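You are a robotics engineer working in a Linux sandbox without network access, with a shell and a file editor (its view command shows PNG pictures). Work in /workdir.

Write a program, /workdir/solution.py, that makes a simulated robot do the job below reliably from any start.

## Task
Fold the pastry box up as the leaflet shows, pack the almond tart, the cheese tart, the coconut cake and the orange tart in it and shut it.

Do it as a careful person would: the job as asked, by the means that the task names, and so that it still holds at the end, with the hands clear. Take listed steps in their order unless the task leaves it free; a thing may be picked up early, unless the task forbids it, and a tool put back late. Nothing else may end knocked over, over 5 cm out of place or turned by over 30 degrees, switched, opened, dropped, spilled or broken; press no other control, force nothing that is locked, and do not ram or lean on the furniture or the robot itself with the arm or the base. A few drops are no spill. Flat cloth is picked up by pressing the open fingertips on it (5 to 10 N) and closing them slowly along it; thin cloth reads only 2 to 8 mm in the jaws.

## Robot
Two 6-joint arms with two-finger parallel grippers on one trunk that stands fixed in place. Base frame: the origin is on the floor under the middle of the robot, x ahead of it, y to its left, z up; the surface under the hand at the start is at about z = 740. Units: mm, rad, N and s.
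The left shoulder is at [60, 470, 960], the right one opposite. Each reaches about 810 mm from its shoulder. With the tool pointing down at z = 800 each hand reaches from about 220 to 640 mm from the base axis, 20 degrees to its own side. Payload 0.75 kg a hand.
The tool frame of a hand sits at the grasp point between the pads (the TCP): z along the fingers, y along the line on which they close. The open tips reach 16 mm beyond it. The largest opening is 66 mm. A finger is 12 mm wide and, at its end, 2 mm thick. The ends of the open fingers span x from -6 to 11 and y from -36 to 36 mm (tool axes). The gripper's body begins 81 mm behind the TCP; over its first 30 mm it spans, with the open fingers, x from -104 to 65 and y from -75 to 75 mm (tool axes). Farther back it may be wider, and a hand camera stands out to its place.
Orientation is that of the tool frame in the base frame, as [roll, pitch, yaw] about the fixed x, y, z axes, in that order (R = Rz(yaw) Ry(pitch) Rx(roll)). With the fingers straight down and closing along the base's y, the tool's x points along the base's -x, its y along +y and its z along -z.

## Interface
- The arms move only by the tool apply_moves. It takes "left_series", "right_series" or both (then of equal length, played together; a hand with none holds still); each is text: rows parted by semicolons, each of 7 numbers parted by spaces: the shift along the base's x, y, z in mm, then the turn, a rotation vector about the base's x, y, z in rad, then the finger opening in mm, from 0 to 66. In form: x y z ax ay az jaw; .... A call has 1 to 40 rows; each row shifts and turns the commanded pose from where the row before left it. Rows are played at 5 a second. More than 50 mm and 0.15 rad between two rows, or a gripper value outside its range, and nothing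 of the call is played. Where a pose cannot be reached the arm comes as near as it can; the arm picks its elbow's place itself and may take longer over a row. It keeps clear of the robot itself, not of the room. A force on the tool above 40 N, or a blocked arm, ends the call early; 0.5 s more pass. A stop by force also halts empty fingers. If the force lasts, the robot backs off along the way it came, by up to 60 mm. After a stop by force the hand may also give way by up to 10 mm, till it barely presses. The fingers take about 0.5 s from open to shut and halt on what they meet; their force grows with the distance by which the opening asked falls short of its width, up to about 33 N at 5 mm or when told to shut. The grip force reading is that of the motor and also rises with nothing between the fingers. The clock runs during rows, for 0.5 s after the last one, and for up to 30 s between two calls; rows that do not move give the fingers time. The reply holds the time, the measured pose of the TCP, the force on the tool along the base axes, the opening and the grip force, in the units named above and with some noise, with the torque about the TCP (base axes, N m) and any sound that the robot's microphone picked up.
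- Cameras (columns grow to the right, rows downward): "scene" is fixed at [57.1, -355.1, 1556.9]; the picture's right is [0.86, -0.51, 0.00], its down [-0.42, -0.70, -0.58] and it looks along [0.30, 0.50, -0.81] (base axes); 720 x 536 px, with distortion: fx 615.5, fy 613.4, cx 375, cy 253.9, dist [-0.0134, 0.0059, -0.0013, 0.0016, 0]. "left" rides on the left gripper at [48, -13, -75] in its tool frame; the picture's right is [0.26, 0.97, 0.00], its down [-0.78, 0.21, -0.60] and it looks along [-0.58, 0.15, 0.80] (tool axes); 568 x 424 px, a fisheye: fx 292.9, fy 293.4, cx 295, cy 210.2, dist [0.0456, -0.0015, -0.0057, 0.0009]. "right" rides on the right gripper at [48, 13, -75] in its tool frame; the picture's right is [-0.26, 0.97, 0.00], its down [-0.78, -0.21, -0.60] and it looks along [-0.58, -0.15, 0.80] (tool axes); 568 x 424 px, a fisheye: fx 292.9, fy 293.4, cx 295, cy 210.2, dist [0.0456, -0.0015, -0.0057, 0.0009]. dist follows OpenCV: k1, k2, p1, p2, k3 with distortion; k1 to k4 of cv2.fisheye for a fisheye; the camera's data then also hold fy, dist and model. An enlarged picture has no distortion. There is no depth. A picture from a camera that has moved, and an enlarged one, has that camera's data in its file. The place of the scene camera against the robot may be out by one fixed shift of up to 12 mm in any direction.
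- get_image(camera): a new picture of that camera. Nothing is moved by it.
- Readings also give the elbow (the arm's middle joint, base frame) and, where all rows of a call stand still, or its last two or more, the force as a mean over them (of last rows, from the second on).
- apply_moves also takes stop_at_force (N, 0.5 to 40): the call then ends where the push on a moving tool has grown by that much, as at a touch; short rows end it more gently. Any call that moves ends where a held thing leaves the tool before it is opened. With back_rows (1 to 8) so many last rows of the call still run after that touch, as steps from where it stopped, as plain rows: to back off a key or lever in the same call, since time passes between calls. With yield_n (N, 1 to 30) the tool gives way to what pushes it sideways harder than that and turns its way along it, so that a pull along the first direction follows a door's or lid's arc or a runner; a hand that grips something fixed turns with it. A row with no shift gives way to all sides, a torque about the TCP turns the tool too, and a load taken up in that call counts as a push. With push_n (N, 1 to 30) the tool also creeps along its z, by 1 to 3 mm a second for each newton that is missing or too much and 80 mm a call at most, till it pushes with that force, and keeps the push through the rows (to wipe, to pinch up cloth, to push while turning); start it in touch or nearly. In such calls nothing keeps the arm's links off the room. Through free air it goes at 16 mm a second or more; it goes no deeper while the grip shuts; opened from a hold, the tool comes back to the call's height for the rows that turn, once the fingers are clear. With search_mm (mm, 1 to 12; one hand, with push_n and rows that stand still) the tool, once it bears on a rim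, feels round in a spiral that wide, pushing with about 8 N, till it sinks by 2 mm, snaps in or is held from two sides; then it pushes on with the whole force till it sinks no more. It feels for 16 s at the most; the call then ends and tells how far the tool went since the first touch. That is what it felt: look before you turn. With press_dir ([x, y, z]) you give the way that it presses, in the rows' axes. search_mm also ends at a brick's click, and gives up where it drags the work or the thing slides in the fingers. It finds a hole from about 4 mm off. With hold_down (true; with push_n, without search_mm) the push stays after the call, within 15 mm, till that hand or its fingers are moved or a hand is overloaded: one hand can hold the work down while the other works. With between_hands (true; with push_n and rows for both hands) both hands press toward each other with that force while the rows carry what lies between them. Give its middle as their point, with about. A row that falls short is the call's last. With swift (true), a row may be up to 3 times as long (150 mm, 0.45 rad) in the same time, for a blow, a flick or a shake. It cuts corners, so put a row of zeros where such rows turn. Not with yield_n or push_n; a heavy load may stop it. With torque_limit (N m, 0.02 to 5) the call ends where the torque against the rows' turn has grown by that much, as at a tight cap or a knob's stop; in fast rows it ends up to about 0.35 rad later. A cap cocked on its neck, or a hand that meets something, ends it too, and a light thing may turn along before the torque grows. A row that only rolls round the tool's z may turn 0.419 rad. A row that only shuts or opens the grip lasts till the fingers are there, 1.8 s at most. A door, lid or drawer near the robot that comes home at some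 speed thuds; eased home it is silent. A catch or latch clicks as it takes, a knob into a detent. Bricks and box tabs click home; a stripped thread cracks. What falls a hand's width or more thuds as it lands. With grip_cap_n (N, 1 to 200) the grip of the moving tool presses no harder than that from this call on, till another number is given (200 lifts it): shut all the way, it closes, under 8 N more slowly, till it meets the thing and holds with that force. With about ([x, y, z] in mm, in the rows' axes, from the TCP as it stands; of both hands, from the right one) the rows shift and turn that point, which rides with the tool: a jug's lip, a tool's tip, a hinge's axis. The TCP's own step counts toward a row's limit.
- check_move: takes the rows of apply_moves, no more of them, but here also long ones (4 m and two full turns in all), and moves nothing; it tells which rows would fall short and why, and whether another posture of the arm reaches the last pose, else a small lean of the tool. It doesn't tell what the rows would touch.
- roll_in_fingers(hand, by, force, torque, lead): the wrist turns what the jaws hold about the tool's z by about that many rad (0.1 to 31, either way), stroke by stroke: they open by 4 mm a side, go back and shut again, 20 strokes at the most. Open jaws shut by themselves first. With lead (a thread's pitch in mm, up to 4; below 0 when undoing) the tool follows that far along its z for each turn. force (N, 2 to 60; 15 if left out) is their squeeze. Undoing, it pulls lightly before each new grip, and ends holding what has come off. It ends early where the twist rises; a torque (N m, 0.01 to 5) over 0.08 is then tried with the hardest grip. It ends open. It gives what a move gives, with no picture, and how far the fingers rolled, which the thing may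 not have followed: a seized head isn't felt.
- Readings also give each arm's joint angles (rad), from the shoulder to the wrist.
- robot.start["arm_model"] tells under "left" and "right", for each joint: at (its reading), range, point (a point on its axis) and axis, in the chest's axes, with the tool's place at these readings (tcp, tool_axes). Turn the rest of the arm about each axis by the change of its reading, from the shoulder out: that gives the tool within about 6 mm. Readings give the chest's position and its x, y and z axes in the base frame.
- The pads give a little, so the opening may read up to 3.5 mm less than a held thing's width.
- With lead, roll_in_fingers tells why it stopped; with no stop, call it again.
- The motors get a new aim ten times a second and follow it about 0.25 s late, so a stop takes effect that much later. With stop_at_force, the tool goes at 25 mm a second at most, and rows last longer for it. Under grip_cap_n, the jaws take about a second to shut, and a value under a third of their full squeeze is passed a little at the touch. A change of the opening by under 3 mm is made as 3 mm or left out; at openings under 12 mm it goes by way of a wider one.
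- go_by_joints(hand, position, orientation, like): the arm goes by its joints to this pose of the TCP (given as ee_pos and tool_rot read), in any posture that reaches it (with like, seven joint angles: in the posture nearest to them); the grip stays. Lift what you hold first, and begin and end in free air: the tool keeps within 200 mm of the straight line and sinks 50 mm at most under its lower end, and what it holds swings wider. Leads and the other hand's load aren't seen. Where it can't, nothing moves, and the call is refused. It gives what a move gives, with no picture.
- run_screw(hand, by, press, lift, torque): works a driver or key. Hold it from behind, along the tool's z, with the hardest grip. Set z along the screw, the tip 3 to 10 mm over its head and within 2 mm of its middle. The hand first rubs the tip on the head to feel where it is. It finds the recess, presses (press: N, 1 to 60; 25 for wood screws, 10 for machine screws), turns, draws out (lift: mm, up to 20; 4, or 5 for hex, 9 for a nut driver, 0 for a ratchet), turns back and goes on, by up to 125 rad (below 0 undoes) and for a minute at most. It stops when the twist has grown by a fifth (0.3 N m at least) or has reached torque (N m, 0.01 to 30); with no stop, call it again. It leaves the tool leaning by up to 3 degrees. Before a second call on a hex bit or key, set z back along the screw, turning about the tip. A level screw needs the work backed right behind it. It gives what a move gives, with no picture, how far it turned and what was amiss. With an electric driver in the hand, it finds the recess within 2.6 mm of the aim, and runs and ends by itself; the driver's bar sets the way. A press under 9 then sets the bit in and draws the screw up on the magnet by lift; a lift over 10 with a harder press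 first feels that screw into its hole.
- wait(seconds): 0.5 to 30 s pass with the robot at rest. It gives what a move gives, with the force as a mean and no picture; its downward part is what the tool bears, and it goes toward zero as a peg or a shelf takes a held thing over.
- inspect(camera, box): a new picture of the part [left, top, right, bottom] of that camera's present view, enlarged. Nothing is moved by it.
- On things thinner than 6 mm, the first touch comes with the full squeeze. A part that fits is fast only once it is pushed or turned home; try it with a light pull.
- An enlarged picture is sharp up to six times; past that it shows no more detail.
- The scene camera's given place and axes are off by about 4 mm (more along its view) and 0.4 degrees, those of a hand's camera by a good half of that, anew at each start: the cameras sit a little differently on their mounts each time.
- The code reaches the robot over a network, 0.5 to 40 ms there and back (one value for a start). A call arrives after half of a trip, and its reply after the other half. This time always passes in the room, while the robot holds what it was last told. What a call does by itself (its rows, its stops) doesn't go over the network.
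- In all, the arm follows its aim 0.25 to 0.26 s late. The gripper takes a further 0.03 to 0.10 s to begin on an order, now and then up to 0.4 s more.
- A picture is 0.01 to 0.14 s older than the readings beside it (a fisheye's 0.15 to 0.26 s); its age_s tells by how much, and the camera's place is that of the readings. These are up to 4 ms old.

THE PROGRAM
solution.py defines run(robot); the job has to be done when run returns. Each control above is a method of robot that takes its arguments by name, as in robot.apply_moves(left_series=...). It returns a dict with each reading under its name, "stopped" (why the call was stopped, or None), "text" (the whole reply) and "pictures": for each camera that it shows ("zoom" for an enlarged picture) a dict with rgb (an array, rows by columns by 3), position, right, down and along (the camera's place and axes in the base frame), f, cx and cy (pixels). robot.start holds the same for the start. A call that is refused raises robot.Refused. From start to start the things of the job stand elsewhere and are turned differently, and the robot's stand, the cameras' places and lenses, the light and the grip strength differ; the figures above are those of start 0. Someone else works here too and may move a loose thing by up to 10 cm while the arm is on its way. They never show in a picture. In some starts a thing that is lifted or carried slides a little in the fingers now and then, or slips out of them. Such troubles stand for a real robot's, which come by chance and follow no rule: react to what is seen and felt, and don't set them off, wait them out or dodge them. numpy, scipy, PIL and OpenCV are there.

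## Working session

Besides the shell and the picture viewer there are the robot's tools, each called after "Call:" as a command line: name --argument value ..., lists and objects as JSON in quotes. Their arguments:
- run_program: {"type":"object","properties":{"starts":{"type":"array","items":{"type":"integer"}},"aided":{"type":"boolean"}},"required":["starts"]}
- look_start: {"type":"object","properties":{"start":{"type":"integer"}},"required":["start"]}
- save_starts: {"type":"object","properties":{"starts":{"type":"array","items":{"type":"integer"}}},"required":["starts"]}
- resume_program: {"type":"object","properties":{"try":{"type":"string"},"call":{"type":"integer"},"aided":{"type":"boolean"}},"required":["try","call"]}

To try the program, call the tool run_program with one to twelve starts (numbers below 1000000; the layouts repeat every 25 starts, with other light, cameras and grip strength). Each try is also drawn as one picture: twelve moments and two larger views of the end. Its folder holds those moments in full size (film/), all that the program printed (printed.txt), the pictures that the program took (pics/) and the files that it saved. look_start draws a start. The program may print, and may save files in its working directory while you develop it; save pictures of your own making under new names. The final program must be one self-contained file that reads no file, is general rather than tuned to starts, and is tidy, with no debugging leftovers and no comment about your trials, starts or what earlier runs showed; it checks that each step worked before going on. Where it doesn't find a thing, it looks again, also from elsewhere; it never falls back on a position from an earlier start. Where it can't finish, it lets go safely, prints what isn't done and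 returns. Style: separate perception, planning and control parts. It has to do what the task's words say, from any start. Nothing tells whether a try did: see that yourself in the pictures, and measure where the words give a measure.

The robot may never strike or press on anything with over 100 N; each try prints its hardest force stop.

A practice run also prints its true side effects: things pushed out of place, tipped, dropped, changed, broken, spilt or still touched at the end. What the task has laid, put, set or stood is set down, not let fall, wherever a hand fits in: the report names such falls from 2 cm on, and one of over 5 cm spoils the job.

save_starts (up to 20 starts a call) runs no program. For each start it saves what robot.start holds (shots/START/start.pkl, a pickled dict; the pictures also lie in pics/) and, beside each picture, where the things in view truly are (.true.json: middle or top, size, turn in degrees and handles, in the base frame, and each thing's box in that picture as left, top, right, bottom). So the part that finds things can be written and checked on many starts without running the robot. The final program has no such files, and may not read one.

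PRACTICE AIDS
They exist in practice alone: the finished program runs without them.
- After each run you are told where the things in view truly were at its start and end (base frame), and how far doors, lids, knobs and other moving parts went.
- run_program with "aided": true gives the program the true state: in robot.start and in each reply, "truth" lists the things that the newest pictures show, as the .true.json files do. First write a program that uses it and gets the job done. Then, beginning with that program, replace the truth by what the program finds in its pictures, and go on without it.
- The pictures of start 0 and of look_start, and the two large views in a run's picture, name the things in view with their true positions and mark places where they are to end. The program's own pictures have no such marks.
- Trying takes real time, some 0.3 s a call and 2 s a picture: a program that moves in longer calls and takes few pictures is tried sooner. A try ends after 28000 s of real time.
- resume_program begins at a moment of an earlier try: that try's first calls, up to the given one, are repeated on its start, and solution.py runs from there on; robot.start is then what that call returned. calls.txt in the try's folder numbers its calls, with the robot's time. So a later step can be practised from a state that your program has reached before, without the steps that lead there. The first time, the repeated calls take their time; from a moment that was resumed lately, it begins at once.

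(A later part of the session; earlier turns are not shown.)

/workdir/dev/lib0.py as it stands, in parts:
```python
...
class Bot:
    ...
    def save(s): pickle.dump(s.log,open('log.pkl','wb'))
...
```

```bash
cd /workdir && cat src/f2_folding.py
```

```text
# ---------------------------------------------------------------------------
# The job: folding. Each step starts from the box as it was last seen, and so may be tried again.
# ---------------------------------------------------------------------------

CREASE_TIME = 11


class Folder(Worker):

    def __init__(self, robot):
        super().__init__(robot)
        self.clicks_before = {}

    def prise_ear(self, wall):
        """Raise a flat ear by the friction of a fingertip on its edge; it stays a little raised."""
        ear = f"left {wall} ear"
        if self.box.angles[ear] + self.box.angles[wall] > 14:
            return
        above, near, down, *arc, away = prising(self.box, wall)
        toward_holder = unit((self.right.tip - down)[:3, 3] * (1, 1, 0))
        force = 7.5 * unit(toward_holder - self.box.frame[:3, 1])
        with self.bending({ear: 27}):
            self.travel("left", above, then=[near])
            self.rig.move("left", [self.left.bearing(down, -2 * EZ)], 40)
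            self.rig.move("left", [self.left.bearing(arc[0], force - 4 * EZ)], 40)
            self.rig.move("left", [self.left.bearing(tip, force) for tip in arc[1:]], 200)
            self.rig.move("left", [away])
        self.look(["left"])
        self.expect(ear, 14)

    def take_ear(self, grip):
        """Pass the lower finger under a raised ear from the side, and shut the fingers on it."""
        beside = beside_ear(self.box, grip)
        self.travel("left", drawn_back(beside, 45), 56, then=[beside])
        self.rig.settle("left", within=2.5)
        self.rig.move("left", [grip], 80)
        self.rig.move("left", [25, 15, 8, 3], 100)
        self.pinch()

    def slide_blank(self, place):
        """Slide the flat blank by its back ear."""
        with self.held_down():
            self.prise_ear("back")
            _, grip, _, there = carrying(self.box, place)
            with self.bending({"left back ear": 28}):
                self.take_ear(grip)
        self.rig.move("left", [there], 90)
        self.box = self.box.at(*place)
        self.rig.move("left", [15, 35, 56, beside_ear(self.box, there), drawn_back(beside_ear(self.box, there), 45)])

    def slide_box(self, place):
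        self.park("right")
        with self.bending({f"left {wall} ear": self.box.angles[f"left {wall} ear"] for wall in END}):
            self.take("left", handle(self.box), 38)
            for stretch in sliding(self.box, place):
                way = [self.box.at(*each) for each in stretch]
                self.box = way[1]
                self.rig.move("left", [shifted(handle(box), EZ) for box in way], 90)
                self.box = way[2]
            self.let_go("left")
        self.park("left")

    def stand_at(self, place, slack=1):
        """Bring the box to a place, unless it is there."""
        self.place = place
        if place and not self.box.near(place, slack):
            (self.slide_box if self.box.angles["back"] > 25 else self.slide_blank)(place)
            self.look()
            if not self.box.near(place):
                raise Failed("the box has not come along")

    def raise_wall(self, wall, place):
        """Take a wall by its left ear, fold it up, and leave the box at a place."""
        start = self.box.angles[wall]
        with self.held_down():
            self.prise_ear(wall)
            with self.bending({wall: start, f"left {wall} ear": 3}):
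                self.take_ear(wall_grip(self.box, wall, start))
        self.rig.move("left", [wall_grip(self.box, wall, angle) for angle in np.linspace(start, 134, 7)[1:]])
        self.box = self.box.folded({wall: 73})
        self.rig.wait(5)
        self.rig.move("left", [wall_grip(self.box, wall, angle) for angle in (115, 90)] + [wall_grip(self.box, wall, 78, 3)])
        self.box = self.box.at(*place)
        self.rig.move("left", [wall_grip(self.box, wall, 78, 3)], 100)
        self.let_go("left")
        self.look()
        self.expect(wall, 50)
        self.place = place

    def square_wall(self, wall):
        """Press a raised wall so far over that it springs back to square."""
        def push(*angles):
            return [wall_push(self.box, wall, angle) for angle in angles]

        first, *way = push(*np.linspace(self.box.angles[wall] - 20, 142, 7))
        aside = self.box.frame[:3, :3] @ (vec(25, 200, 15) if wall == "back" else vec(0, 0, 35))
        with self.held_down(), self.bending({wall: 90, **{f"{side} {wall} ear": -14 for side in SIGN}}):
            self.travel("left", shifted(first, aside), 0, then=[first])
            self.rig.move("left", way, 90)
            for angle in range(150, 167, 3):
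                self.rig.move("left", push(angle), 40)
                self.rig.wait(1)
                if self.left.tip[2, 3] < push(153.7)[0][2, 3] or np.linalg.norm(self.left.force) > 27:
                    break
            self.rig.wait(CREASE_TIME - 2)
            self.rig.move("left", push(135, 120, 105), 80)
            self.rig.move("left", push(90, 72), 25)
            self.rig.move("left", [first, shifted(first, aside)], 200)
        self.look()
        self.expect(wall, 83)

    def fold_back_ear(self, side):
        way = [ear_push(self.box, side, angle) for angle in np.linspace(self.box.angles[f"{side} back ear"] - 22, 146, 9)]
        self.travel("left", drawn_back(way[0], 70), 0, then=way[:1])
        for part in (way[1:4], way[4:6], way[6:8], way[8:]):
            self.rig.move("left", part, 100)
            self.rig.correct("left", SIDEWAYS_JOINTS)
        self.rig.wait(CREASE_TIME)
        clear = ear_push(self.box, side, 65)
        self.rig.move("left", [ear_push(self.box, side, 120), ear_push(self.box, side, 92), clear, drawn_back(clear, 80)])

    def fold_front_ear(self, side):
        way = [ear_grip(self.box, side, angle) for angle in np.linspace(self.box.angles[f"{side} front ear"], 152, 9)]
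        self.take("left", way[0], 30)
        self.rig.move("left", way[1:])
        self.rig.wait(CREASE_TIME)
        self.rig.move("left", [ear_grip(self.box, side, angle) for angle in (130, 110, 91)])
        self.let_go("left", 22)

    def fold_ears(self, side):
        ears = {f"{side} back ear": self.fold_back_ear, f"{side} front ear": self.fold_front_ear}
        with self.held_down(by_front=side == "right"):
            for ear, fold in ears.items():
                if self.box.angles[ear] < 78:
                    self.follow_holder()
                    with self.bending({ear: 88}):
                        fold(side)
        self.look()
        for ear in ears:
            self.expect(ear, 74)

    def balance_lid(self):
        """Set the lid a little forward, so that its weight no longer pulls the back wall over."""
        lean = 90 - self.box.angles["back"] - self.box.angles["lid"]
        if lean > 2.5:
            start = lid_push(self.box, -2 * lean - 10)
            aside = 100 * self.box.frame[:3, 1]
            way = [lid_push(self.box, angle) for angle in (0, 10, min(10 + 1.3 * lean, 26), 8, -8)]
            with self.bending({"back": 90, "lid": 2}):
                self.travel("left", shifted(start, aside), 0, then=[start])
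                self.rig.move("left", [*way, shifted(way[-1], aside)], 100)

    def fork_side(self, side):
        """Pass the lower finger under a flat side's free edge, which rises as the box is tipped back."""
        self.travel("left", under_side(self.box, side, -22, 30), then=[under_side(self.box, side, -16, 6)])
        self.rig.move("right", [self.right.joints_for(front_grip(self.box)), front_grip(self.box, 8.5)], 80)
        self.rig.move("left", [under_side(self.box, side, 4, 5), under_side(self.box, side, 16, 9)], 50)
        self.press_down(front_grip(self.box))
        self.follow_holder()

    def curl_side(self, side):
        """Take a side by its free edge and break its three creases in.

        Of the two that lie close together, a push makes the first give and a pull the second.
        Only if they then share the fold do the tabs both clear the floor and reach their slots.
        """
        def grip(*angles):
            return side_grip(self.box, side, *angles)

        self.fork_side(side)
        self.rig.move("left", [grip(30, 22)], 60)
        self.rig.move("left", [50, 35, 20, 10, 3])
        self.pinch()
        outward = side_frame(self.box, side)[:3, 1]
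        for outer, curl, pull in ((31, 24, -7), (33, 48, -7), (34, 76, -6), (20, 88, 4), (12, 108, 5), (32, 80, 0), (56, 58, 0)):
            self.rig.move("left", [self.left.bearing(grip(outer, curl), pull * unit(outward + np.tan(rad(outer)) * EZ))])
            self.follow_holder()
        rest = grip(24, 56)
        self.rig.move("left", [rest, 30, drawn_back(rest, 50)])

    def roll_side(self, side):
        """Roll a side up, over its ears and down until its tabs meet the floor."""
        self.follow_holder()
        start = vec(self.box.angles[f"{side} outer"], self.box.curl(side))
        first, jaw = rolling(self.box, side, *start - (2, 6), 14)
        outside = shifted(first, 45 * side_frame(self.box, side)[:3, 1] + 5 * EZ)
        self.travel("left", drawn_back(outside, 50), jaw, then=[outside, first])
        for part in (((36, 54), (50, 57), (64, 62)), ((77, 72), (86, 88)), ((88, 104), (88, 120)), ((88, 140), (89, 160))):
            self.rig.move("left", [rolling(self.box, side, *np.maximum(angles, start)) for angles in part], 60)
            self.rig.correct("left", SIDEWAYS_JOINTS)
            self.follow_holder()

    def clicked(self, side):
        """Whether tabs have clicked since work on a side began."""
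        return self.rig.clicks > self.clicks_before[side]

    def pinch_side(self, side, height):
        """Pinch a rolled side, and ease the grip while drawing its tabs down into the floor. Tells whether it has closed."""
        for lift in (2, 6, 10):
            self.rig.move("left", [(over_wall(self.box, side, height + lift), 0), 0, 0], 30)
            closed = self.left.opening < 11
            if closed:
                break
        for drop, grip in ((1, 5), (4, 3), (7, 3), (12, 6)):
            if not self.clicked(side):
                self.rig.move("left", [over_wall(self.box, side, height - drop), 0], 20, grip)
        self.rig.move("left", [20, 40])
        return closed or self.clicked(side)

    def close_side(self, side):
        with self.bending(side_angles(side, 89, 176)):
            if self.box.curl(side) < 135:
                self.roll_side(side)
            else:
                self.travel("left", over_wall(self.box, side, RIM + 25), then=[over_wall(self.box, side, 19)])
            for height in (self.left.tip[2, 3] - TABLE, 19, 17, 21):
                if self.pinch_side(side, height):
                    break
            self.rig.move("left", [over_wall(self.box, side, RIM + 25)])
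        if not self.clicked(side):
            self.look(["left"])
            self.expect(f"{side} outer", 84)

    def press_side(self, side):
        """Press a side's inner wall home."""
        self.follow_holder()
        ridge = on_ridge(self.box, side)
        self.travel("left", shifted(ridge, 28 * EZ), 40, then=[shifted(ridge, 8 * EZ)])
        self.rig.move("left", [ridge, self.left.bearing(ridge, -15 * EZ)], 30)
        self.rig.move("left", [self.left.joints_for(ridge), shifted(ridge, 40 * EZ)])

    def fold_side(self, side):
        ears = [f"{side} {wall} ear" for wall in END]
        if self.box.angles[f"{side} outer"] < 12 and min(self.box.angles[ear] for ear in ears) < 70:
            self.fold_ears(side)
        self.clicks_before.setdefault(side, self.rig.clicks)
        with self.held_down(by_front=True):
            if side == "left":
                self.balance_lid()
            if self.box.curl(side) < 38:
                with self.bending({**side_angles(side, 24, 56), **dict.fromkeys(ears, 88)}):
                    self.curl_side(side)
            if not self.clicked(side):
                self.close_side(side)
            self.press_side(side)
            if not self.clicked(side):
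                raise Failed(f"the tabs of the {side} side have not clicked")
            self.box = self.box.folded({**side_angles(side, 90, 180), **dict.fromkeys(ears, 90)})
        self.look()

    def fold_wing(self, hand):
        """Fold the wing that is nearer to a hand, while the other hand has the lid."""
        side = OTHER[hand]
        start = self.box.angles[f"{side} wing"]
        if start < 15:
            self.take(hand, wing_grip(self.box, side, start))
            self.rig.move(hand, [wing_grip(self.box, side, angle) for angle in (26, 52, 22)])
            self.let_go(hand)
            start, self.box = 22, self.box.folded({f"{side} wing": 22})
        first, jaw = wing_push(self.box, side, start - 42)
        self.travel(hand, drawn_back(first, 65), jaw, then=[first])
        at_rest = self.box
        for part in ((25, 45, 60), (72,), (84,)):
            self.rig.move(hand, [wing_push(self.box, side, max(angle, start)) for angle in part], 80)
            self.follow_holder()
        self.box = at_rest
        for part in ((97, 110), (132, 153)):
            self.rig.move(hand, [wing_push(self.box, side, angle) for angle in part], 80)
            if self.rig.arms[hand].shortfall > 14:
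                raise Failed(f"the {side} wing does not give")
            self.rig.settle(hand, within=2)
        self.rig.wait(CREASE_TIME)
        self.rig.move(hand, [wing_push(self.box, side, angle, 33) for angle in (125, 95, 55)])
        self.rig.move(hand, [drawn_back(self.rig.arms[hand].aim, 70)])

    def fold_wings(self):
        for hand, side in OTHER.items():
            if self.box.angles[f"{side} wing"] < 85:
                self.take(side, tuck_grip(self.box, hand))
                self.held_by(side)
                with self.bending({f"{side} wing": 90, "lid": 2}):
                    self.fold_wing(hand)
                self.let_go(side)
        self.park("right")
        self.look()
        for side in SIGN:
            self.expect(f"{side} wing", 85)

    def fold_tuck(self):
        """Fold the tuck only part way, since its spring is to keep the lid shut, and leave the lid leaning back."""
        way = [tuck_grip(self.box.folded({"lid": lid, "tuck": tuck}), "right")
               for lid, tuck in ((-12, 25), (-26, 60), (-41, 100), (-31, 80), (-21, 58))]
        with self.held_down(by_front=True), self.bending({"lid": -17, "tuck": 56}):
            self.take("left", tuck_grip(self.box, "right"))
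            self.rig.move("left", way[:3], 100)
            self.rig.wait(CREASE_TIME)
            self.rig.move("left", way[3:], 100)
            self.let_go("left")
        self.look()
        self.expect("tuck", 42)
        self.expect("lid", -30, -7)
```

View /workdir/runs/082_start102/film.png

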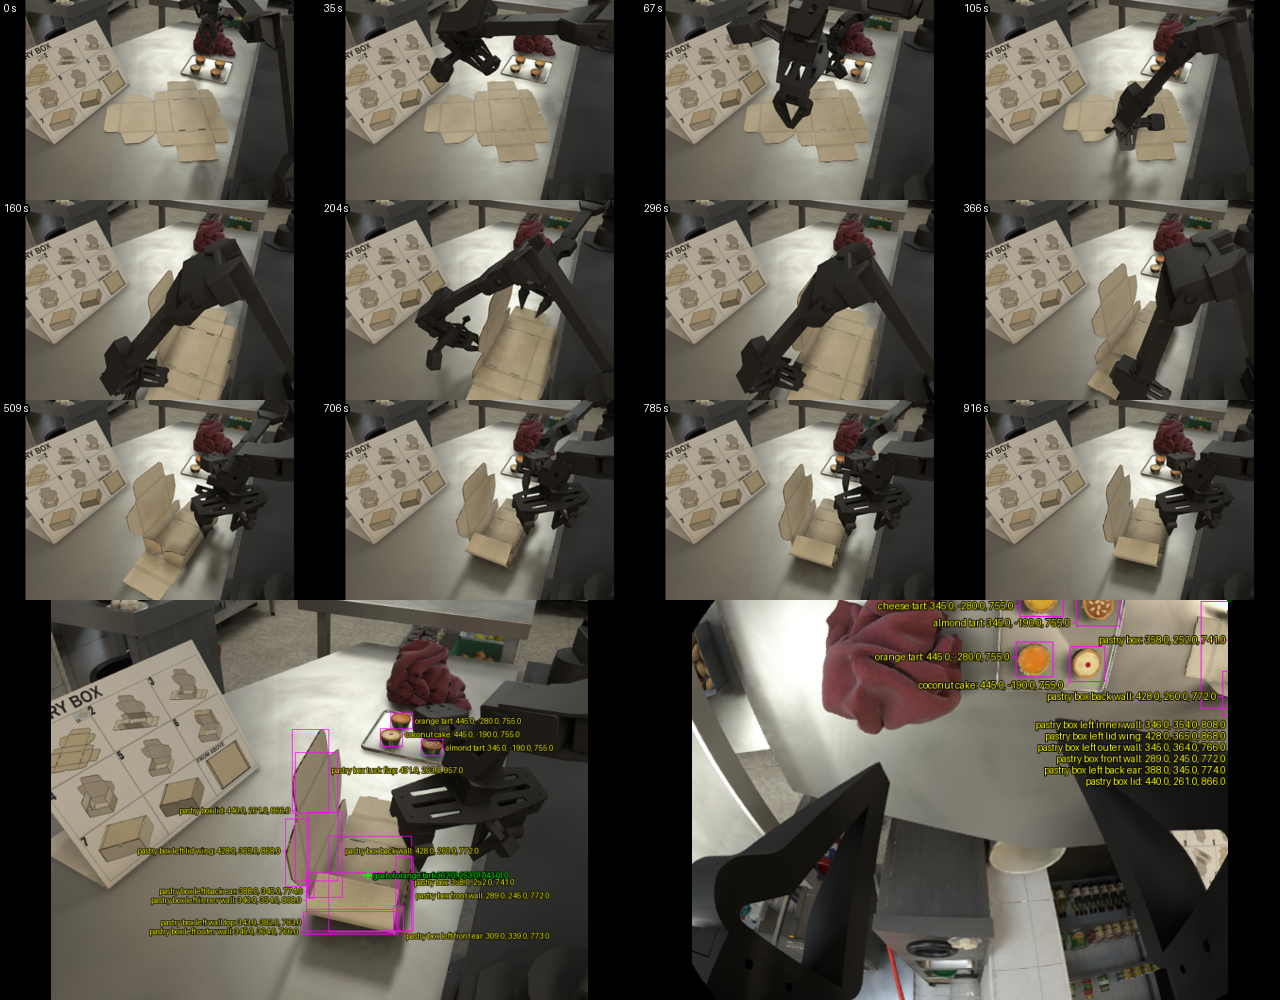

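```bash
cd /workdir && cat src/d2_plan_folds.py; cat tools/dev.sh; ls dev tools
```

```text
# ---------------------------------------------------------------------------
# Planning: the hands' poses for each fold. A crease keeps only about two thirds
# of a bend, and that only if it is held a while, so each one is bent well past square.
# ---------------------------------------------------------------------------

# Where the box is stood so that the left hand can work on it and the right one hold it: x, y and heading.
BACK_WALL_PLACE, FRONT_WALL_PLACE = (310, 288, -2), (378, 288, -20)
LEFT_SIDE_PLACE, RIGHT_SIDE_PLACE = (377, 272, -1), (355, 195, -197)
# Where the folded box is turned on its way to the tray.
TURNING_POINT = (335, 205)
# Where along each side the hand works, and how far it leans so as to clear the lid.
ROLLING_SPOT = {"left": (-25, 14), "right": (8, 0)}
# A back ear's angle, and the lever, heading, tilt and roll with which the hand then passes under the lid's wing.
EAR_PUSH = {"left": [(-15, 51, -100, 40, 0), (55, 51, -80, 40, 0), (120, 51, -75, 40, 0), (146, 51, -63, 40, 0)],
            "right": [(-35, 48, 120, 42, 0), (0, 48, 102, 42, -10), (40, 48, 75, 35, -25), (75, 48, 45, 28, -35),
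                      (110, 49, 30, 25, -35), (146, 51, 25, 30, -28)]}


def by_finger(point, heading, tilt, jaw, flip=1, finger=-1):
    """The pose of a hand that leans along its closing line, with its rear (-1) or fore (1) fingertip at a point."""
    return pointing(point, leaning(heading, tilt), -flip * level(heading)) @ pose((0, finger * flip * jaw / 2, 0))


def swung(name, angle, point):
    """Where a point of a panel goes as its crease bends."""
    return carry(hinge(PANELS[name].pivot, PANELS[name].axis, angle), point)


def workable(hand, poses, jaw, box):
    """Whether the arm can go through these poses with all but its fingers clear."""
    joints = None
    for tip in poses:
        try:
            joints = backward(hand, tip, joints)
        except Unreachable:
            return False
        points = arm_points(hand, joints, jaw)
        if not within_range(joints, JOINT_MARGIN) or gaps(points[2 * len(FINGER):], box).min() < 4 or stand_gaps(points).min() < 18:
            return False
    return True


def first_workable(hand, options, jaw, box):
    for poses in options:
        if workable(hand, poses, jaw, box):
            return poses
    raise Unreachable(f"the {hand} hand has no room")


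def holding_down(box, force):
    """The pose in which the right hand's open fingers press a flat part of the box on the table."""
    spots = [("right inner", (0, -190)), ("right inner", (30, -200)), ("right inner", (-25, -205)),
             ("right outer", (0, -125)), ("floor", (0, -50)), ("back", (97, -60)), ("right front ear", (-97, -120))]
    points = [carry(box.frame, (*spot, CARD)) for name, spot in spots if box.panel_frames()[name][2, 2] > 0.995]
    for swing, point, tilt in itertools.product((0, 20, 40), points, range(25, 55, 5)):
        heading = bearing_from("right", point) + swing
        tip = pointing(point, leaning(heading, tilt), level(heading + 90))
        try:
            joints = backward("right", tip)
        except Unreachable:
            continue
        postures = joints, joints + joint_give("right", joints, -force * EZ)
        if joints[4] > rad(18) and all(
                within_range(q, 0.07) and stand_gaps(arm_points("right", q, JAW_MAX)).min() > 20 for q in postures):
            return tip @ pose((-4, 0, 0))
    raise Unreachable("the right hand cannot hold the box")


def front_grip(box, raised=0):
    """The pose of the right hand that has the box by the near end of its front wall, and has raised that by an angle."""
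    y, heading, tilt = (-72, 90, 45) if box.frame[1, 1] > 0 else (38, -90, 41)
    return box.frame @ hinge(WALL_X * EX, EY, raised) @ pointing((-WALL_X - 1, y, 46), leaning(heading, tilt), level(heading + 90))


def prising(box, wall):
    """Poses in which a fingertip comes down beside the edge of a wall's left ear, meets it and takes it up."""
    edge = vec(92 * END[wall], EAR_EDGE, 0)
    way = [edge + (0, 10, 60), edge + (0, 8, 12), edge + (0, 6, -2),
           *(swung(f"left {wall} ear", angle, edge) for angle in (0, 15, 30, 45)), edge + (0, 20, 55)]
    return first_workable("left", ([box.frame @ by_finger(point, -90, 12, JAW_MAX, flip) for point in way]
                                   for flip in (1, -1)), JAW_MAX, box)


def wall_grip(box, wall, wall_angle=0, ear_angle=None, slant=39):
    """The pose of the hand that has a wall by its left ear, which is raised enough for the hand to clear the table."""
    end, ear = END[wall], f"left {wall} ear"
    if ear_angle is None:
        ear_angle = np.interp(wall_angle, (0, 20, 45, 70, 90, 115, 134), (54, 48, 35, 15, 0, -8, -12))
    grip = pointing((end * (WALL_X + 32), 116, CARD / 2), -level(90 - slant * end), end * EZ)
    return box.folded({wall: wall_angle, ear: ear_angle}).panel_frames()[ear] @ grip


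def beside_ear(box, grip):
    """The pose from which the open hand comes level to a grip on a left ear."""
    return shifted(grip, 32 * box.frame[:3, 1] + 2 * EZ)


def carrying(box, place):
    """Poses in which the hand comes to the raised back ear, has it, and has brought the flat blank to a place."""
    def poses(slant, roll):
        grip, there = (rolled(wall_grip(state, "back", slant=slant), roll) for state in (box, box.at(*place)))
        return [drawn_back(beside_ear(box, grip), 45), grip, blend(grip, there, 0.5), there]

    return first_workable("left", itertools.starmap(poses, itertools.product((0, -25, 25), (0, 180))), JAW_MAX, box)


def wall_push(box, wall, angle):
    """The pose of the shut fingers that push a wall over to an angle."""
    point = swung(wall, angle, (END[wall] * (WALL_X + 49), 68 if wall == "back" else 22, -4))
    if wall == "back":
        return box.frame @ rolled(pointing(point, leaning(-150, np.interp(angle, (90, 145), (52, 32))), level(120)), -40)
    point[2] = max(point[2], 50 * (angle < 90))
    return box.frame @ pointing(point, leaning(0, 6), EY)


def ear_push(box, side, angle):
    """The pose of the shut fingers that push a back ear round, low down so that its wall stays up."""
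    s, marks = SIGN[side], np.array(EAR_PUSH[side], float).T
    lever, heading, tilt, roll = (np.interp(angle, marks[0], values) for values in marks[1:])
    point = vec(WALL_X - lever * np.sin(rad(angle)), s * (EAR_Y + lever * np.cos(rad(angle))), 12)
    return box.frame @ rolled(pointing(point, leaning(heading, tilt), s * level(heading)), roll)


def ear_grip(box, side, angle):
    """The pose of the hand that has a front ear from above."""
    s, ear = SIGN[side], f"{side} front ear"
    return box.folded({ear: angle}).panel_frames()[ear] @ pointing((-WALL_X - 35, s * 122, CARD / 2), EX, -EZ)


def lid_push(box, angle):
    """The pose of the shut fingers that tip the upright lid forward."""
    point = carry(box.folded({"back": 91, "lid": angle}).panel_frames()["lid"], (245, 60, -3))
    return pointing(point, leaning(box.heading - 100, 60), level(box.heading))


def side_frame(box, side):
    """The box's frame, turned so that this side lies toward its y."""
    return rolled(box.frame, 90 - 90 * SIGN[side])


def side_angles(side, outer, curl):
    """The creases of a side whose inner wall is curled over from the outer one by an angle."""
    top = np.interp(curl, (0, 170, 180), (0, 76, 90))
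    return {f"{side} outer": outer, f"{side} top": top, f"{side} inner": curl - top}


def side_panels(outer, curl):
    """The frames of a side's outer and inner wall in its side frame."""
    frames = Box(0, 0, 0, side_angles("left", outer, curl)).panel_frames()
    return [shifted(frames[f"left {part}"], -TABLE * EZ) for part in ("outer", "inner")]


def under_side(box, side, depth, height):
    """The pose of the open hand whose lower fingertip is this deep under a side's free edge."""
    return side_frame(box, side) @ by_finger((-37 if side == "left" else 22, SIDE_EDGE - depth, height), -90, 36, JAW_MAX)


def side_grip(box, side, outer, curl):
    """The pose of the hand that has a side's inner wall by its free edge."""
    x, slant = (-37, 8) if side == "left" else (22, 0)
    grip = pointing((x, SIDE_EDGE - 29, CARD / 2), level(slant - 90), -EZ)
    return side_frame(box, side) @ side_panels(outer, curl)[1] @ grip


def rolling(box, side, outer, curl, back_off=0):
    """The pose and opening that have a side's outer wall at one angle and its inner wall curled over by another.

    The fore fingertip drives the inner wall, at first so near its crease that only the outer wall gives;
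    the rear one comes to keep that from springing open. If the side is curled past square, it has to raise it too.
    """
    outer_wall, inner_wall = side_panels(outer, curl)
    x, lean = ROLLING_SPOT[side]
    fore = carry(inner_wall, (x, np.interp(outer + curl, (130, 172, 203, 244), (178, 196, 204, 213)), -back_off))
    rear = carry(outer_wall, (x, OUTER_Y + 33, 0))
    rear[2] = min(rear[2], fore[2])
    tilt, jaw = deg(np.arctan2(fore[2] - rear[2], rear[1] - fore[1])), min(np.linalg.norm(rear - fore), JAW_MAX)
    if tilt > 50 and curl > 90:
        return side_frame(box, side) @ by_finger(carry(outer_wall, (x, OUTER_Y + 50, -back_off)), -90, 48, JAW_MAX), JAW_MAX
    if tilt > 50:
        tilt, jaw = 50, min(jaw, max(fore[2] - 16, 0))
    return side_frame(box, side) @ by_finger(fore, -90, tilt, jaw, finger=1) @ hinge(np.zeros(3), EY, -lean), jaw


def over_wall(box, side, height, spot=None):
    """The pose of the hand astride a finished side."""
    x, lean = spot or ROLLING_SPOT[side]
    return side_frame(box, side) @ pointing((x, EAR_Y, height), leaning(0, lean), EY)


def handle(box):
    """The pose of the left hand that has the box by the firmest part that stands up."""
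    if box.fast("right outer"):
        return over_wall(box, "right", 30, (34, 0))
    if box.fast("left outer"):
        return over_wall(box, "left", 30)
    if box.angles["front"] > 70:
        return ear_grip(box, "left", box.angles["left front ear"])
    return wall_grip(box, "back", box.angles["back"], box.angles["left back ear"])


def sliding(box, place):
    """The places through which the box is slid to a place, in stretches of three."""
    goals = [(*TURNING_POINT, place[2])] * bool(box.fast("right outer") and abs(place[2] - box.heading) > 25) + [place]
    return np.concatenate([np.linspace(start, goal, 4 + 3 * int(abs(goal[2] - start[2]) / 50))[1:]
                           for start, goal in zip([box.place] + goals, goals)]).reshape(-1, 3, 3)


def on_ridge(box, side):
    """The pose of the open hand whose fingers lie across a finished side, bearing on the inner edge of its top."""
    return side_frame(box, side) @ pointing((-28 * SIGN[side], 85, RIM), leaning(-90, 55), EX) @ pose((-9.6, 0, 14))


def tuck_grip(box, side):
    """The pose of the hand that has the tuck by its corner on one side."""
    s = SIGN[side]
    return box.panel_frames()["tuck"] @ pointing((TUCK_X + 30, s * 54, CARD / 2), -level(s * 52), -EZ)


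def wing_grip(box, side, angle):
    """The pose of the hand that has a wing."""
    s, wing = SIGN[side], f"{side} wing"
    return box.folded({wing: angle}).panel_frames()[wing] @ pointing((208, s * 110, CARD / 2), -level(s * 42), -EZ)


def wing_push(box, side, angle, lever=None):
    """The pose and opening with which one fingertip pushes a wing round, the other coming to back up the lid."""
    s, lever = SIGN[side], lever or np.interp(angle, (20, 55, 95, 140), (39, 43, 41, 36))
    point = swung(f"{side} wing", angle, (214, s * (WING_Y + lever), 0))
    jaw = np.interp(angle, (90, 152), (62, point[2]))
    return box.panel_frames()["lid"] @ pointing(point - EZ * jaw / 2, -level(s * 42), -EZ), jaw
#!/bin/bash
# makes solution.py the logging dev driver (full run)
cat > /workdir/solution.py <<'PY'
import sys; sys.path.insert(0,'/workdir/dev')
from harness import *
@guarded
def run(robot):
    job=drive(robot)
PY
dev:
__pycache__
blankbench.py
bodygap.py
caldata.py
calfit.py
clear.py
dry.py
e1.py
flatfit.py
harness.py
lay.py
lib0.py
lookbench.py
lookbench2.py
ops.py
recal.py

tools:
brief.sh
build.sh
common.py
dev.sh
last.sh
log.sh
mont.py
montage.py
press.py
py
showlook.py
sides.py
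sub.py
```

```bash
cd /workdir && sed -n 165,260p src/f3_job.py; cat src/e_control.py
```

```text
        self.reach_tuck(tuck_pinch)
        for part in ([(lid + 3, 78), (0.7 * lid + 16, 95), (0.3 * lid + 37, 100), (53, 108)], [(60, 126)]):
            self.rig.move("right", [tuck_pinch(self.box, *angles) for angles in part], 50)
            self.rig.settle("right", within=2)
        self.rig.move("right", [tuck_pinch(self.box, 72, 116)], 40)
        if self.right.shortfall > 13:
            raise Failed("the tuck has caught on the front wall")

    def press_lid(self):
        way = [pressing_home(self.box, angle) for angle in (73, 83, 92)]
        self.rig.move("right", [*((tip, JAW_MAX) for tip in way), self.right.bearing(way[-1], -5 * EZ)], 40)
        self.rig.wait(CREASE_TIME)
        self.right.trim = np.zeros(6)
        self.rig.move("right", [self.right.joints, shifted(self.right.tip, 70 * EZ)], 60)

    def shut(self):
        """Shut the lid with the right hand, while the left one keeps the box from sliding back."""
        stop, self.place = backstop(self.box), None
        self.travel("left", drawn_back(stop, 70), then=[drawn_back(stop, 15)])
        self.rig.settle("left", within=2)
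        self.rig.move("left", [stop], 40)
        if self.box.angles["lid"] < 15:
            with self.bending({"lid": 26, "tuck": 56}):
                self.draw_lid_over()
            self.look(["right"])
            self.expect("lid", 15)
        with self.bending({"lid": 90}):
            if self.box.angles["lid"] < 68:
                self.tuck_in()
            else:
                self.travel("right", pressing_home(self.box, 50))
            self.press_lid()
        self.box = self.box.folded({"tuck": 90, "back": 90})
        self.let_go("left", JAW_MAX)
        self.park("left")
        self.unsure = ["lid"]
        self.look()
        self.unsure.append("tuck")
        self.expect("lid", 174 - self.box.angles["back"])
        self.park("right")

    def steps(self):
        return [
            ("finding the flat box", self.calibrate),
            ("bringing the flat box into reach", partial(self.stand_at, BACK_WALL_PLACE)),
            ("raising the back wall", partial(self.raise_wall, "back", BACK_WALL_PLACE)),
            ("squaring the back wall", partial(self.square_wall, "back")),
            ("making room for the front wall", partial(self.stand_at, FRONT_WALL_PLACE)),
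            ("raising the front wall", partial(self.raise_wall, "front", LEFT_SIDE_PLACE)),
            ("squaring the front wall", partial(self.square_wall, "front")),
            ("folding the left ears", partial(self.fold_ears, "left")),
            ("folding the left side", partial(self.fold_side, "left")),
            ("turning the box round", partial(self.stand_at, RIGHT_SIDE_PLACE)),
            ("folding the right ears", partial(self.fold_ears, "right")),
            ("folding the right side", partial(self.fold_side, "right")),
            ("folding the wings", self.fold_wings),
            ("folding the tuck", self.fold_tuck),
            ("bringing the box to the tray", self.bring_to_tray),
            *((f"packing the {name}", partial(self.pack, name)) for name in PASTRIES),
            ("shutting the box", self.shut),
        ]

    def attempt(self, words, step):
        """Do a step; where it goes wrong, let go, look and begin it again. Tells whether it is done."""
        slack, self.unsure = 1, []
        for _ in range(TRIES):
            try:
                self.stand_at(self.place, slack)
                step()
                return True
            except Failed as trouble:
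                print(f"Trouble in {words}: {trouble}.")
                slack = 0.3 if isinstance(trouble, Unreachable) else 1
            if self.calibration:
                self.withdraw()
                with suppress(Failed):
                    self.look()
        return False


def run(robot):
    job = Job(robot)
    steps = job.steps()
    while steps and job.attempt(*steps[0]):
        del steps[0]
    print(f"Not done: {', '.join(words for words, _ in steps)}." if steps else "The box is folded, packed and shut.")
# ---------------------------------------------------------------------------
# Control: the two arms
# ---------------------------------------------------------------------------

SIDEWAYS_JOINTS = vec(1, 0, 0, 1, 0, 1)
OUT_OF_REACH = "out of reach"


class Stopped(Failed):
    """The robot ended a move early."""


class Arm:
    """One arm: its calibration, its last command and its last readings. Joint angles are the true ones."""

    def __init__(self, hand):
        self.hand = hand
        self.offsets = np.zeros(6)      # true joint angles less the motors' readings
        self.direction = np.zeros(6)    # the way each joint moved last
        self.trim = np.zeros(6)         # added to the command to cancel what a load bends
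        self.goal = self.command = self.read = self.tcp = self.force = None
        self.jaw = self.opening = JAW_MAX
        self.grip, self.command_known = 200, False

    def take(self, reply):
        name = self.hand + "_"
        self.tcp = pose(reply[name + "ee_pos"], Rotation.from_euler("xyz", reply[name + "tool_rot"]).as_matrix())
        self.read = np.delete(reply[name + "joint angles"], 2)
        self.force, self.opening = np.array(reply[name + "contact_force"]), reply[name + "opening"]

    def calibrate(self, offsets):
        self.goal, self.offsets = self.goal + offsets - self.offsets, offsets

    @property
    def joints(self):
        return self.read + self.offsets

    @property
    def tip(self):
        """Where the hand truly is."""
        return forward(self.hand, self.joints)

    @property
    def aim(self):
        """Where the hand was last sent."""
        return forward(self.hand, self.goal)

    @property
    def shortfall(self):
        return apart(self.aim, self.tip)[0]

    def joints_for(self, tip, like=None):
        joints = backward(self.hand, tip, like)
        if not within_range(joints - self.offsets, 0.02):
            raise Unreachable(f"a joint of the {self.hand} arm ends before {np.round(deg(joints))}")
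        return joints

    def bearing(self, tip, force):
        """The joint angles that make the hand push with a force on something that it meets at a pose."""
        joints = self.joints_for(tip, self.goal)
        return joints + joint_give(self.hand, joints, np.asarray(force, float))

    def sample(self, steps, speed):
        """Joint angles and openings, five a second, for a list of steps.

        A step is a pose (reached in a straight line), joint angles (reached by the joints),
        an opening, or a pair of one of the first two and an opening.
        """
        q, jaw, out = self.goal, self.jaw, []
        reach, swing = speed / 5, min(0.125, speed / 700)
        for step in steps:
            if np.isscalar(step):
                out += [(q, float(step))] * (1 + int(abs(step - jaw) / 25))
                jaw = float(step)
                continue
            target, new_jaw = step if isinstance(step, tuple) else (step, jaw)
            if target.ndim == 1:
                marks = [forward(self.hand, joints) for joints in np.linspace(q, target, 7)]
                length = 6 * np.max([apart(a, b) / (reach, swing) for a, b in zip(marks, marks[1:])])
                path = np.linspace(q, target, 2 + int(max(length, np.abs(target - q).max() / 0.2)))[1:]
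            else:
                here, path = forward(self.hand, q), [q]
                for share in np.linspace(0, 1, 2 + int(max(apart(here, target) / (reach, swing))))[1:]:
                    last, new = path[-1], self.joints_for(blend(here, target, share), path[-1])
                    path += list(np.linspace(last, new, 2 + int(np.abs(new - last).max() / 0.2))[1:])
                path = path[1:]
            out += [(p, jaw + (new_jaw - jaw) * (k + 1) / len(path)) for k, p in enumerate(path)]
            q, jaw = path[-1], new_jaw
        return out

    def rows(self, samples):
        """The rows that lead through these samples, with the joints' lag made up for."""
        out = []
        for q, jaw in samples:
            self.direction = np.clip(self.direction + (q - self.goal) / rad(0.08), -1, 1)
            motors = q - self.offsets + self.trim - joint_lag(self.hand, q, self.direction)
            command = forward(self.hand, motors) @ inverse(TCP_TO_TIP)
            share = 1 / max(1, *apart(self.command, command) / (49.5, 0.148))
            shift = command[:3, 3] - self.command[:3, 3]
            spin = turn_of(command[:3, :3] @ self.command[:3, :3].T)
            out.append(" ".join(f"{v:.5f}" for v in (*shift * share, *spin * share, np.clip(jaw, 0, JAW_MAX))))
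            self.goal, self.command, self.jaw = q, blend(self.command, command, share), jaw
        return ";".join(out)


class Rig:
    """The robot's calls in terms of true hand poses."""

    def __init__(self, robot):
        self.robot = robot
        self.arms = {hand: Arm(hand) for hand in HANDS}
        self.clicks = 0
        self.take(robot.start)

    def take(self, reply):
        for arm in self.arms.values():
            arm.take(reply)
        self.time = reply["time"]
        self.clicks += reply["text"].count("click")
        return reply

    def call(self, control, **arguments):
        try:
            return self.take(control(**arguments))
        except self.robot.Refused as refusal:
            raise Stopped(f"a move was refused: {refusal}") from None

    def wait(self, seconds):
        self.call(self.robot.wait, seconds=seconds)

    def picture(self, camera):
        self.wait(0.5)
        joints = self.arms[camera].read if camera in HANDS else None
        return View(self.robot.get_image(camera=camera)["pictures"][camera], camera, joints)

    def reset(self, hand, joints):
        """Go by the joints to a pose given outright, so that the command is known exactly."""
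        arm = self.arms[hand]
        motors = joints - arm.offsets
        tcp = forward(hand, motors) @ inverse(TCP_TO_TIP)
        self.call(self.robot.go_by_joints, hand=hand, position=tcp[:3, 3].tolist(), like=np.insert(motors, 2, 0).tolist(),
                  orientation=Rotation.from_matrix(tcp[:3, :3]).as_euler("xyz").tolist())
        arm.goal, arm.command, arm.trim, arm.command_known = joints, tcp, np.zeros(6), True

    def play(self, arm, samples, grip):
        """One call's worth of samples. Tells why it ended early, if it did."""
        before = arm.goal, arm.command, arm.jaw
        try:
            reply = self.call(self.robot.apply_moves, grip_cap_n=grip, **{arm.hand + "_series": arm.rows(samples)})
        except Stopped:
            arm.goal, arm.command, arm.jaw = before
            raise
        arm.grip = grip
        if reply["stopped"]:
            for each in self.arms.values():
                each.command, each.command_known = each.tcp, False
            sag = 0.45 * joint_lag(arm.hand, arm.goal, 0)
            arm.command = forward(arm.hand, arm.read - sag) @ inverse(TCP_TO_TIP)
        elif OUT_OF_REACH in reply["text"]:
            arm.command, arm.command_known = arm.tcp, False
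            return OUT_OF_REACH
        return reply["stopped"]

    def move(self, hand, steps, speed=150, grip=200, carrying=False):
        """Play steps (see Arm.sample); speed is in mm a second, grip the most that the fingers squeeze.

        Card that springs off a finger ends a call as a lost load does; unless carrying, the move then goes on.
        """
        arm, other = self.arms[hand], self.arms[OTHER[hand]]
        samples, restarts = arm.sample(steps, speed), 0
        while samples:
            stopped = self.play(arm, samples[:40], grip)
            if not stopped:
                samples = samples[40:]
                continue
            sprung = re.search(r"row (\d+).*held thing left", stopped)
            if carrying or not sprung or restarts > 3:
                arm.goal, arm.trim = arm.joints, np.zeros(6)
                raise (Unreachable if stopped == OUT_OF_REACH else Stopped)(f"a move ended early ({stopped})")
            self.play(other, [(other.goal, other.jaw)], other.grip)
            samples, restarts = samples[int(sprung[1]) - 1:], restarts + 1

    def correct(self, hand, joints=1):
        """Trim the command by what these joints fall short."""
        arm = self.arms[hand]
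        arm.trim = np.clip(arm.trim + 0.7 * joints * (arm.goal - arm.joints), -0.12, 0.12)

    def settle(self, hand, grip=200, within=1.0):
        """Trim the command until the free hand is where it was sent."""
        arm = self.arms[hand]
        for at_rest in (False, True, True, True):
            if arm.shortfall < within:
                return
            if at_rest:
                short = arm.goal - arm.joints
                arm.direction = np.clip(arm.direction + np.clip(short / rad(0.4), -1, 1), -1, 1)
                self.correct(hand)
            self.move(hand, [arm.goal], grip=grip)
```

```bash
cd /workdir && cat dev/harness.py; cat tools/log.sh; cat tools/sides.py | head -50; sed -n 1,400p runs/082_start102/calls.txt | awk 'NR%25==1' | head -30
```

```text
"""dev harness: loads src/*.py into one namespace, wraps robot for logging, truth and checkpoints"""
import glob,pickle,os,sys,time,copy,traceback
for _f in sorted(glob.glob((os.environ.get('SRC') or '/workdir/src')+'/*.py')): exec(compile(open(_f).read(),_f,'exec'),globals())
np.set_printoptions(precision=1,suppress=True,linewidth=200)
SHORT={'front wall':'F','back wall':'B','lid':'lid','tuck flap':'tuck','left front ear':'LF','right front ear':'RF','left back ear':'LB','right back ear':'RB','left outer wall':'Lo','left wall top':'Lt','left inner wall':'Li','right outer wall':'Ro','right wall top':'Rt','right inner wall':'Ri','left lid wing':'Lw','right lid wing':'Rw'}
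LONG={'F':'front','B':'back','lid':'lid','tuck':'tuck','LF':'left front ear','RF':'right front ear','LB':'left back ear','RB':'right back ear','Lo':'left outer','Lt':'left top','Li':'left inner','Ro':'right outer','Rt':'right top','Ri':'right inner','Lw':'left wing','Rw':'right wing'}
Arm.command_known=True; Arm.grip=200; Rig.clicks=0
DEV={'verbose':0,'job':None,'shown':{}}
class Spy:
    def __init__(s,robot,n=0):
        s.r=robot; s.start=robot.start; s.Refused=robot.Refused; s.n=n; s.T={}; s.fresh=set(); s.note(robot.start)
    def note(s,r):
        if 'truth' in r:
            s.fresh=set()
            for t in r['truth']: k=t['name'].replace('pastry box ',''); k=SHORT.get(k,k); s.T[k]=t; s.fresh.add(k)
    def __getattr__(s,name):
        if name.startswith('__'): raise AttributeError(name)
        def f(**kw):
            r=getattr(s.r,name)(**kw); s.n+=1; s.note(r); s.last=r
            if name in('apply_moves','go_by_joints','wait'):
                extra=[l[:170] for l in r['text'].split('\n') if not l.startswith(('time','left_','right_','chest','stop','left joints','right joints')) or re.search('click|thud|sound|heard',l)]
                if r['stopped'] or extra: print('  call',s.n,'NOTE',str(r['stopped'])[:90],extra)
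                if r['stopped'] and 'blocked' in r['stopped']: print('  BLOCKED',r['stopped'],deg(r['left_joint angles']),deg(r['right_joint angles']),r['left_contact_force'],r['left_ft_torque'])
            return r
        return f
    def changes(s):
        b=s.T.get('pastry box')
        if not b: return ''
        now={'box':(*[int(x) for x in b['centre']],int(b['yaw']+90),int(b['tilt'])),**{k:s.T[k]['now'] for k in LONG if k in s.T},**{k[:3]:(*[int(x) for x in t['centre']],int(t.get('tilt') or 0)) for k,t in s.T.items() if k in PASTRIES}}; old=DEV['shown']
        ch={k:v for k,v in now.items() if np.abs(np.subtract(v,old.get(k,0))).max()>1.2}; old.update(ch)
        return ' '.join('%s=%s'%(k,str(v).replace(' ','')) for k,v in ch.items())
def note(job,*a): print('   ',job.rig.robot.n,*a)
def state(rig,hand,tag=''):
    a=rig.arms[hand]; B=DEV['job'].box.frame; f=lambda v: ' '.join('%.0f'%x for x in v)
    print(' ',rig.robot.n,tag+hand[0],'[%s] e[%s] F%.0f j%.1f'%(f(carry(inverse(B),a.tip[:3,3])),f(B[:3,:3].T@(a.tip-a.aim)[:3,3]),np.linalg.norm(a.force),a.opening),rig.robot.changes())
def wrapm(cls,name,after):
    old=getattr(cls,name)
    def f(self,*a,**k):
        r=old(self,*a,**k); after(self,r,*a,**k); return r
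    setattr(cls,name,f)
LAG=[]
def _moved(rig,r,hand,*a,**k):
    m=rig.arms[hand]; LAG.append((hand,sys._getframe(2).f_code.co_name,rig.robot.n,m.goal.copy(),m.joints,m.trim.copy(),m.direction.copy(),m.force.copy()))
    if DEV['verbose'] and sys._getframe(2).f_code.co_name not in('travel','held_down'): state(rig,hand)
wrapm(Rig,'move',_moved)
wrapm(Rig,'wait',lambda rig,r,s: DEV['verbose'] and s>.6 and state(rig,'left','wait '))
_follow=follow_box
def follow_box(views,box,unsure):
    t=time.time(); b,a=_follow(views,box,unsure); job=DEV['job']
    if job and '/runs/' in os.getcwd():
        s=job.rig.robot; T=s.T; tb=T.get('pastry box')
        print(' ',s.n,'LOOK %.2f'%a,vec(*b.place),vec(*tb['centre'][:2],tb['yaw']+90) if tb else '',' '.join('%s=%.0f%s'%(k,b.angles[n],'(%.0f)'%T[k]['now'] if k in T and abs(T[k]['now']-b.angles[n])>1.5 else '') for k,n in LONG.items() if abs(b.angles[n])>1.5 or k in T and abs(T[k]['now'])>2),'%.1fs'%(time.time()-t))
        vs=[copy.copy(v) for v in views]
        for v in vs: v.maps={}; v.rgb=v.rgb.astype(np.uint8); v.shade=v.shade.astype(np.float16)
        pickle.dump((vs,box,unsure,b,dict(T)),open('look_%03d.pkl'%s.n,'wb'))
    return b,a
def loadlook(f):
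    vs,*r=pickle.load(open(f,'rb'))
    for v in vs: v.shade=v.shade.astype(np.float32); v.rgb=v.rgb.astype(np.float32)
    return (vs,*r)
def snap(job,X=(0,0,40),half=150):
    p=job.scene; c=np.array([p['right'],p['down'],p['along']])@(carry(job.box.frame,X)-p['position']); u,v=p['f']*c[0]/c[2]+p['cx'],p['f']*c[1]/c[2]+p['cy']; h=half*p['f']/c[2]
    job.rig.robot.inspect(camera='scene',box=[int(x) for x in (max(0,u-h*4/3),max(0,v-h),min(719,u+h*4/3),min(535,v+h))])
def checkpoint(job,name):
    r=job.rig.robot; job.rig.robot=None; pickle.dump((job,r.n,r.T),open('ck_%s.pkl'%name,'wb')); job.rig.robot=r; pickle.dump(LAG,open('lag.pkl','wb')); print('== ck',name,'call',r.n,'t',job.rig.time)
def restore(robot,run,name):
    job,n,T=pickle.load(open(glob.glob('/workdir/runs/%s*/ck_%s.pkl'%(run,name))[0],'rb')); s=Spy(robot,n); s.T={**T,**s.T}
    job.rig.robot=s; DEV['job']=job; job.__dict__.setdefault('clicks_before',{}); return job
def guarded(f):
    def run(robot):
        try: f(robot)
        except Exception: print(''.join(l for l in traceback.format_exc().splitlines(True) if '^^' not in l and 'harness.py' not in l and 'r=old' not in l)[-700:])
        print(' '*3000)
    return run
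def drive(robot,run=None,first=0,last=99,verbose=1):
    """run steps first..last-1, from checkpoint `first` of a run"""
    if run: job=restore(robot,run,first)
    else: job=DEV['job']=Job(Spy(robot)); job.scene={k:v for k,v in robot.start['pictures']['scene'].items() if k!='rgb'}
    for i,(name,step) in list(enumerate(job.steps()))[first:last]:
        DEV['verbose']=verbose and i>=verbose; print('##',i,name)
        if not job.attempt(name,step): print('GAVE UP'); break
        checkpoint(job,i+1)
    DEV['verbose']=1
    return job
sys.path.insert(0,'/workdir/tools')
def overlay(view,box,k=1):
    v=cv2.resize(view.rgb[:,:,::-1].astype(np.uint8),None,fx=k,fy=k).copy()
    for a in view.project(edges_in_sight(view,box).placed(box)[0]):
        if np.abs(a).max()<3000: cv2.circle(v,tuple(np.rint((a+.5)*k-.5).astype(int).tolist()),1,(255,0,0) if view.blind[view.cells(a)] else (0,0,255),-1)
    return v
def loadview(png,job=None):
    """a View from a saved picture, placed by a job's calibration"""
    import json
    d=json.load(open(png[:-4]+'.json')); d['rgb']=cv2.imread(png)[:,:,::-1]; hand=png[:-4].split('_')[-1]
    v=View(d,hand)
    if job:
        s=SIGN[hand]; cam=pose((48,-13*s,-75),np.column_stack([unit((.26*s,.97,0)),unit((-.78,.21*s,-.6)),unit((-.58,.15*s,.8))]))
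        u,_,w=np.linalg.svd(cam[:3,:3]); cam[:3,:3]=u@w
        v.joints=backward(hand,v.read@inverse(cam)@TCP_TO_TIP); job.calibration.place(v)
    return v
def loadjob(d,n): return pickle.load(open('%s/ck_%s.pkl'%(d,n),'rb'))[0]
_find=find_pastries
def find_pastries(view,around,reach):
    r=_find(view,around,reach)
    if reach<40 and '/runs/' in os.getcwd(): print('   SIGHT =',reach,around[:2],[(x-around)[:2] for x in r],['%.2f'%fit_rim(view,x)[2] for x in r])
    return r
#!/bin/bash
# usage: log.sh RUN_startN [from step] [to step]  (ALL=1 shows every move)
sed -n "/^## ${2:-[0-9]*} /,/^## ${3:-99} /p" /workdir/runs/$1/printed.txt | grep -v "^ *$" | grep "${ALL:+.\|}=\|Trouble\|GAVE\|^##\|NOTE\|Error\|File" | sed -E 's/ (LF|RF|LB|RB|Lo|Ro|Lt|Li|Rt|Ri)=90(\([89][0-9]\))?//g' | cut -c1-${W:-140}
"""sides.py GLOB: the end of each side's first pinch, call by call: z jaw top/inner tilt"""
import sys,glob,re
for d in sorted(sum([glob.glob('/workdir/runs/%s*'%g) for g in sys.argv[1].split(',')],[])):
    S={}; step=None; out=[]; on=False; mx=0
    for l in open(d+'/printed.txt'):
        if l.startswith('##'):
            if out: print(d[14:].replace('_start','/'),s,'mi%.0f'%mx,' '.join(out[:int(sys.argv[2]) if len(sys.argv)>2 else 9]))
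            step=int(l.split()[1]); out=[]; on=False; s='L' if step==8 else 'R'; mx=0; rolled=False
        if 'LOOK' in l: continue
        for k,v in re.findall(r'(\w+)=([-0-9.]+)',l): S[k]=float(v)
        m=re.search(r'box=\(.*,(\d+)\)',l)
        if m: S['tilt']=int(m[1])
        if step not in (8,11): continue
        if 'click' in l and 'heard' in l: out.append('CLICK'); on=None
        if 'Trouble' in l and on is not None: out.append('TROUBLE'); on=None
        m=re.search(r' l \[\S+ \S+ (\S+)\].* j([0-9.]+)',l)
        if not m or on is None: continue
        rolled=rolled or S.get(s+'o',0)>70
        if not rolled: mx=max(mx,S.get(s+'i',0))
        if S.get(s+'t',0)+S.get(s+'i',0)>145: on=True
        if on: out.append('z%s,j%.0f,%.0f/%.0f%s'%(m[1],float(m[2]),S[s+'t'],S[s+'i'],'^%d'%S['tilt'] if S['tilt']>1 else ''))
    if out: print(d[14:].replace('_start','/'),s,'mi%.0f'%mx,' '.join(out[:16]))
1 1.1 s wait
26 32.5 s get_image
51 69.8 s apply_moves
76 117.4 s get_image
101 170.5 s get_image
126 222.3 s get_image
151 272.6 s apply_moves
176 321.2 s apply_moves
201 365.8 s apply_moves
226 410.4 s apply_moves
251 483.1 s wait
276 531.2 s apply_moves
301 570.3 s apply_moves
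326 627.9 s apply_moves
351 667.9 s get_image
376 728.3 s apply_moves
```

```bash
cd /workdir && python3 - <<'E'
from PIL import Image
ims=[Image.open(f'runs/082_start{s}/film.png').crop((0,600,1280,1000)).resize((800,250)) for s in (104,106,110,112,114,116,118,121)]
m=Image.new('RGB',(1600,1000))
for i,im in enumerate(ims): m.paste(im,((i%2)*800,(i//2)*250))
m.save('/tmp/m1.png')
E
```

```text
(no output)
```

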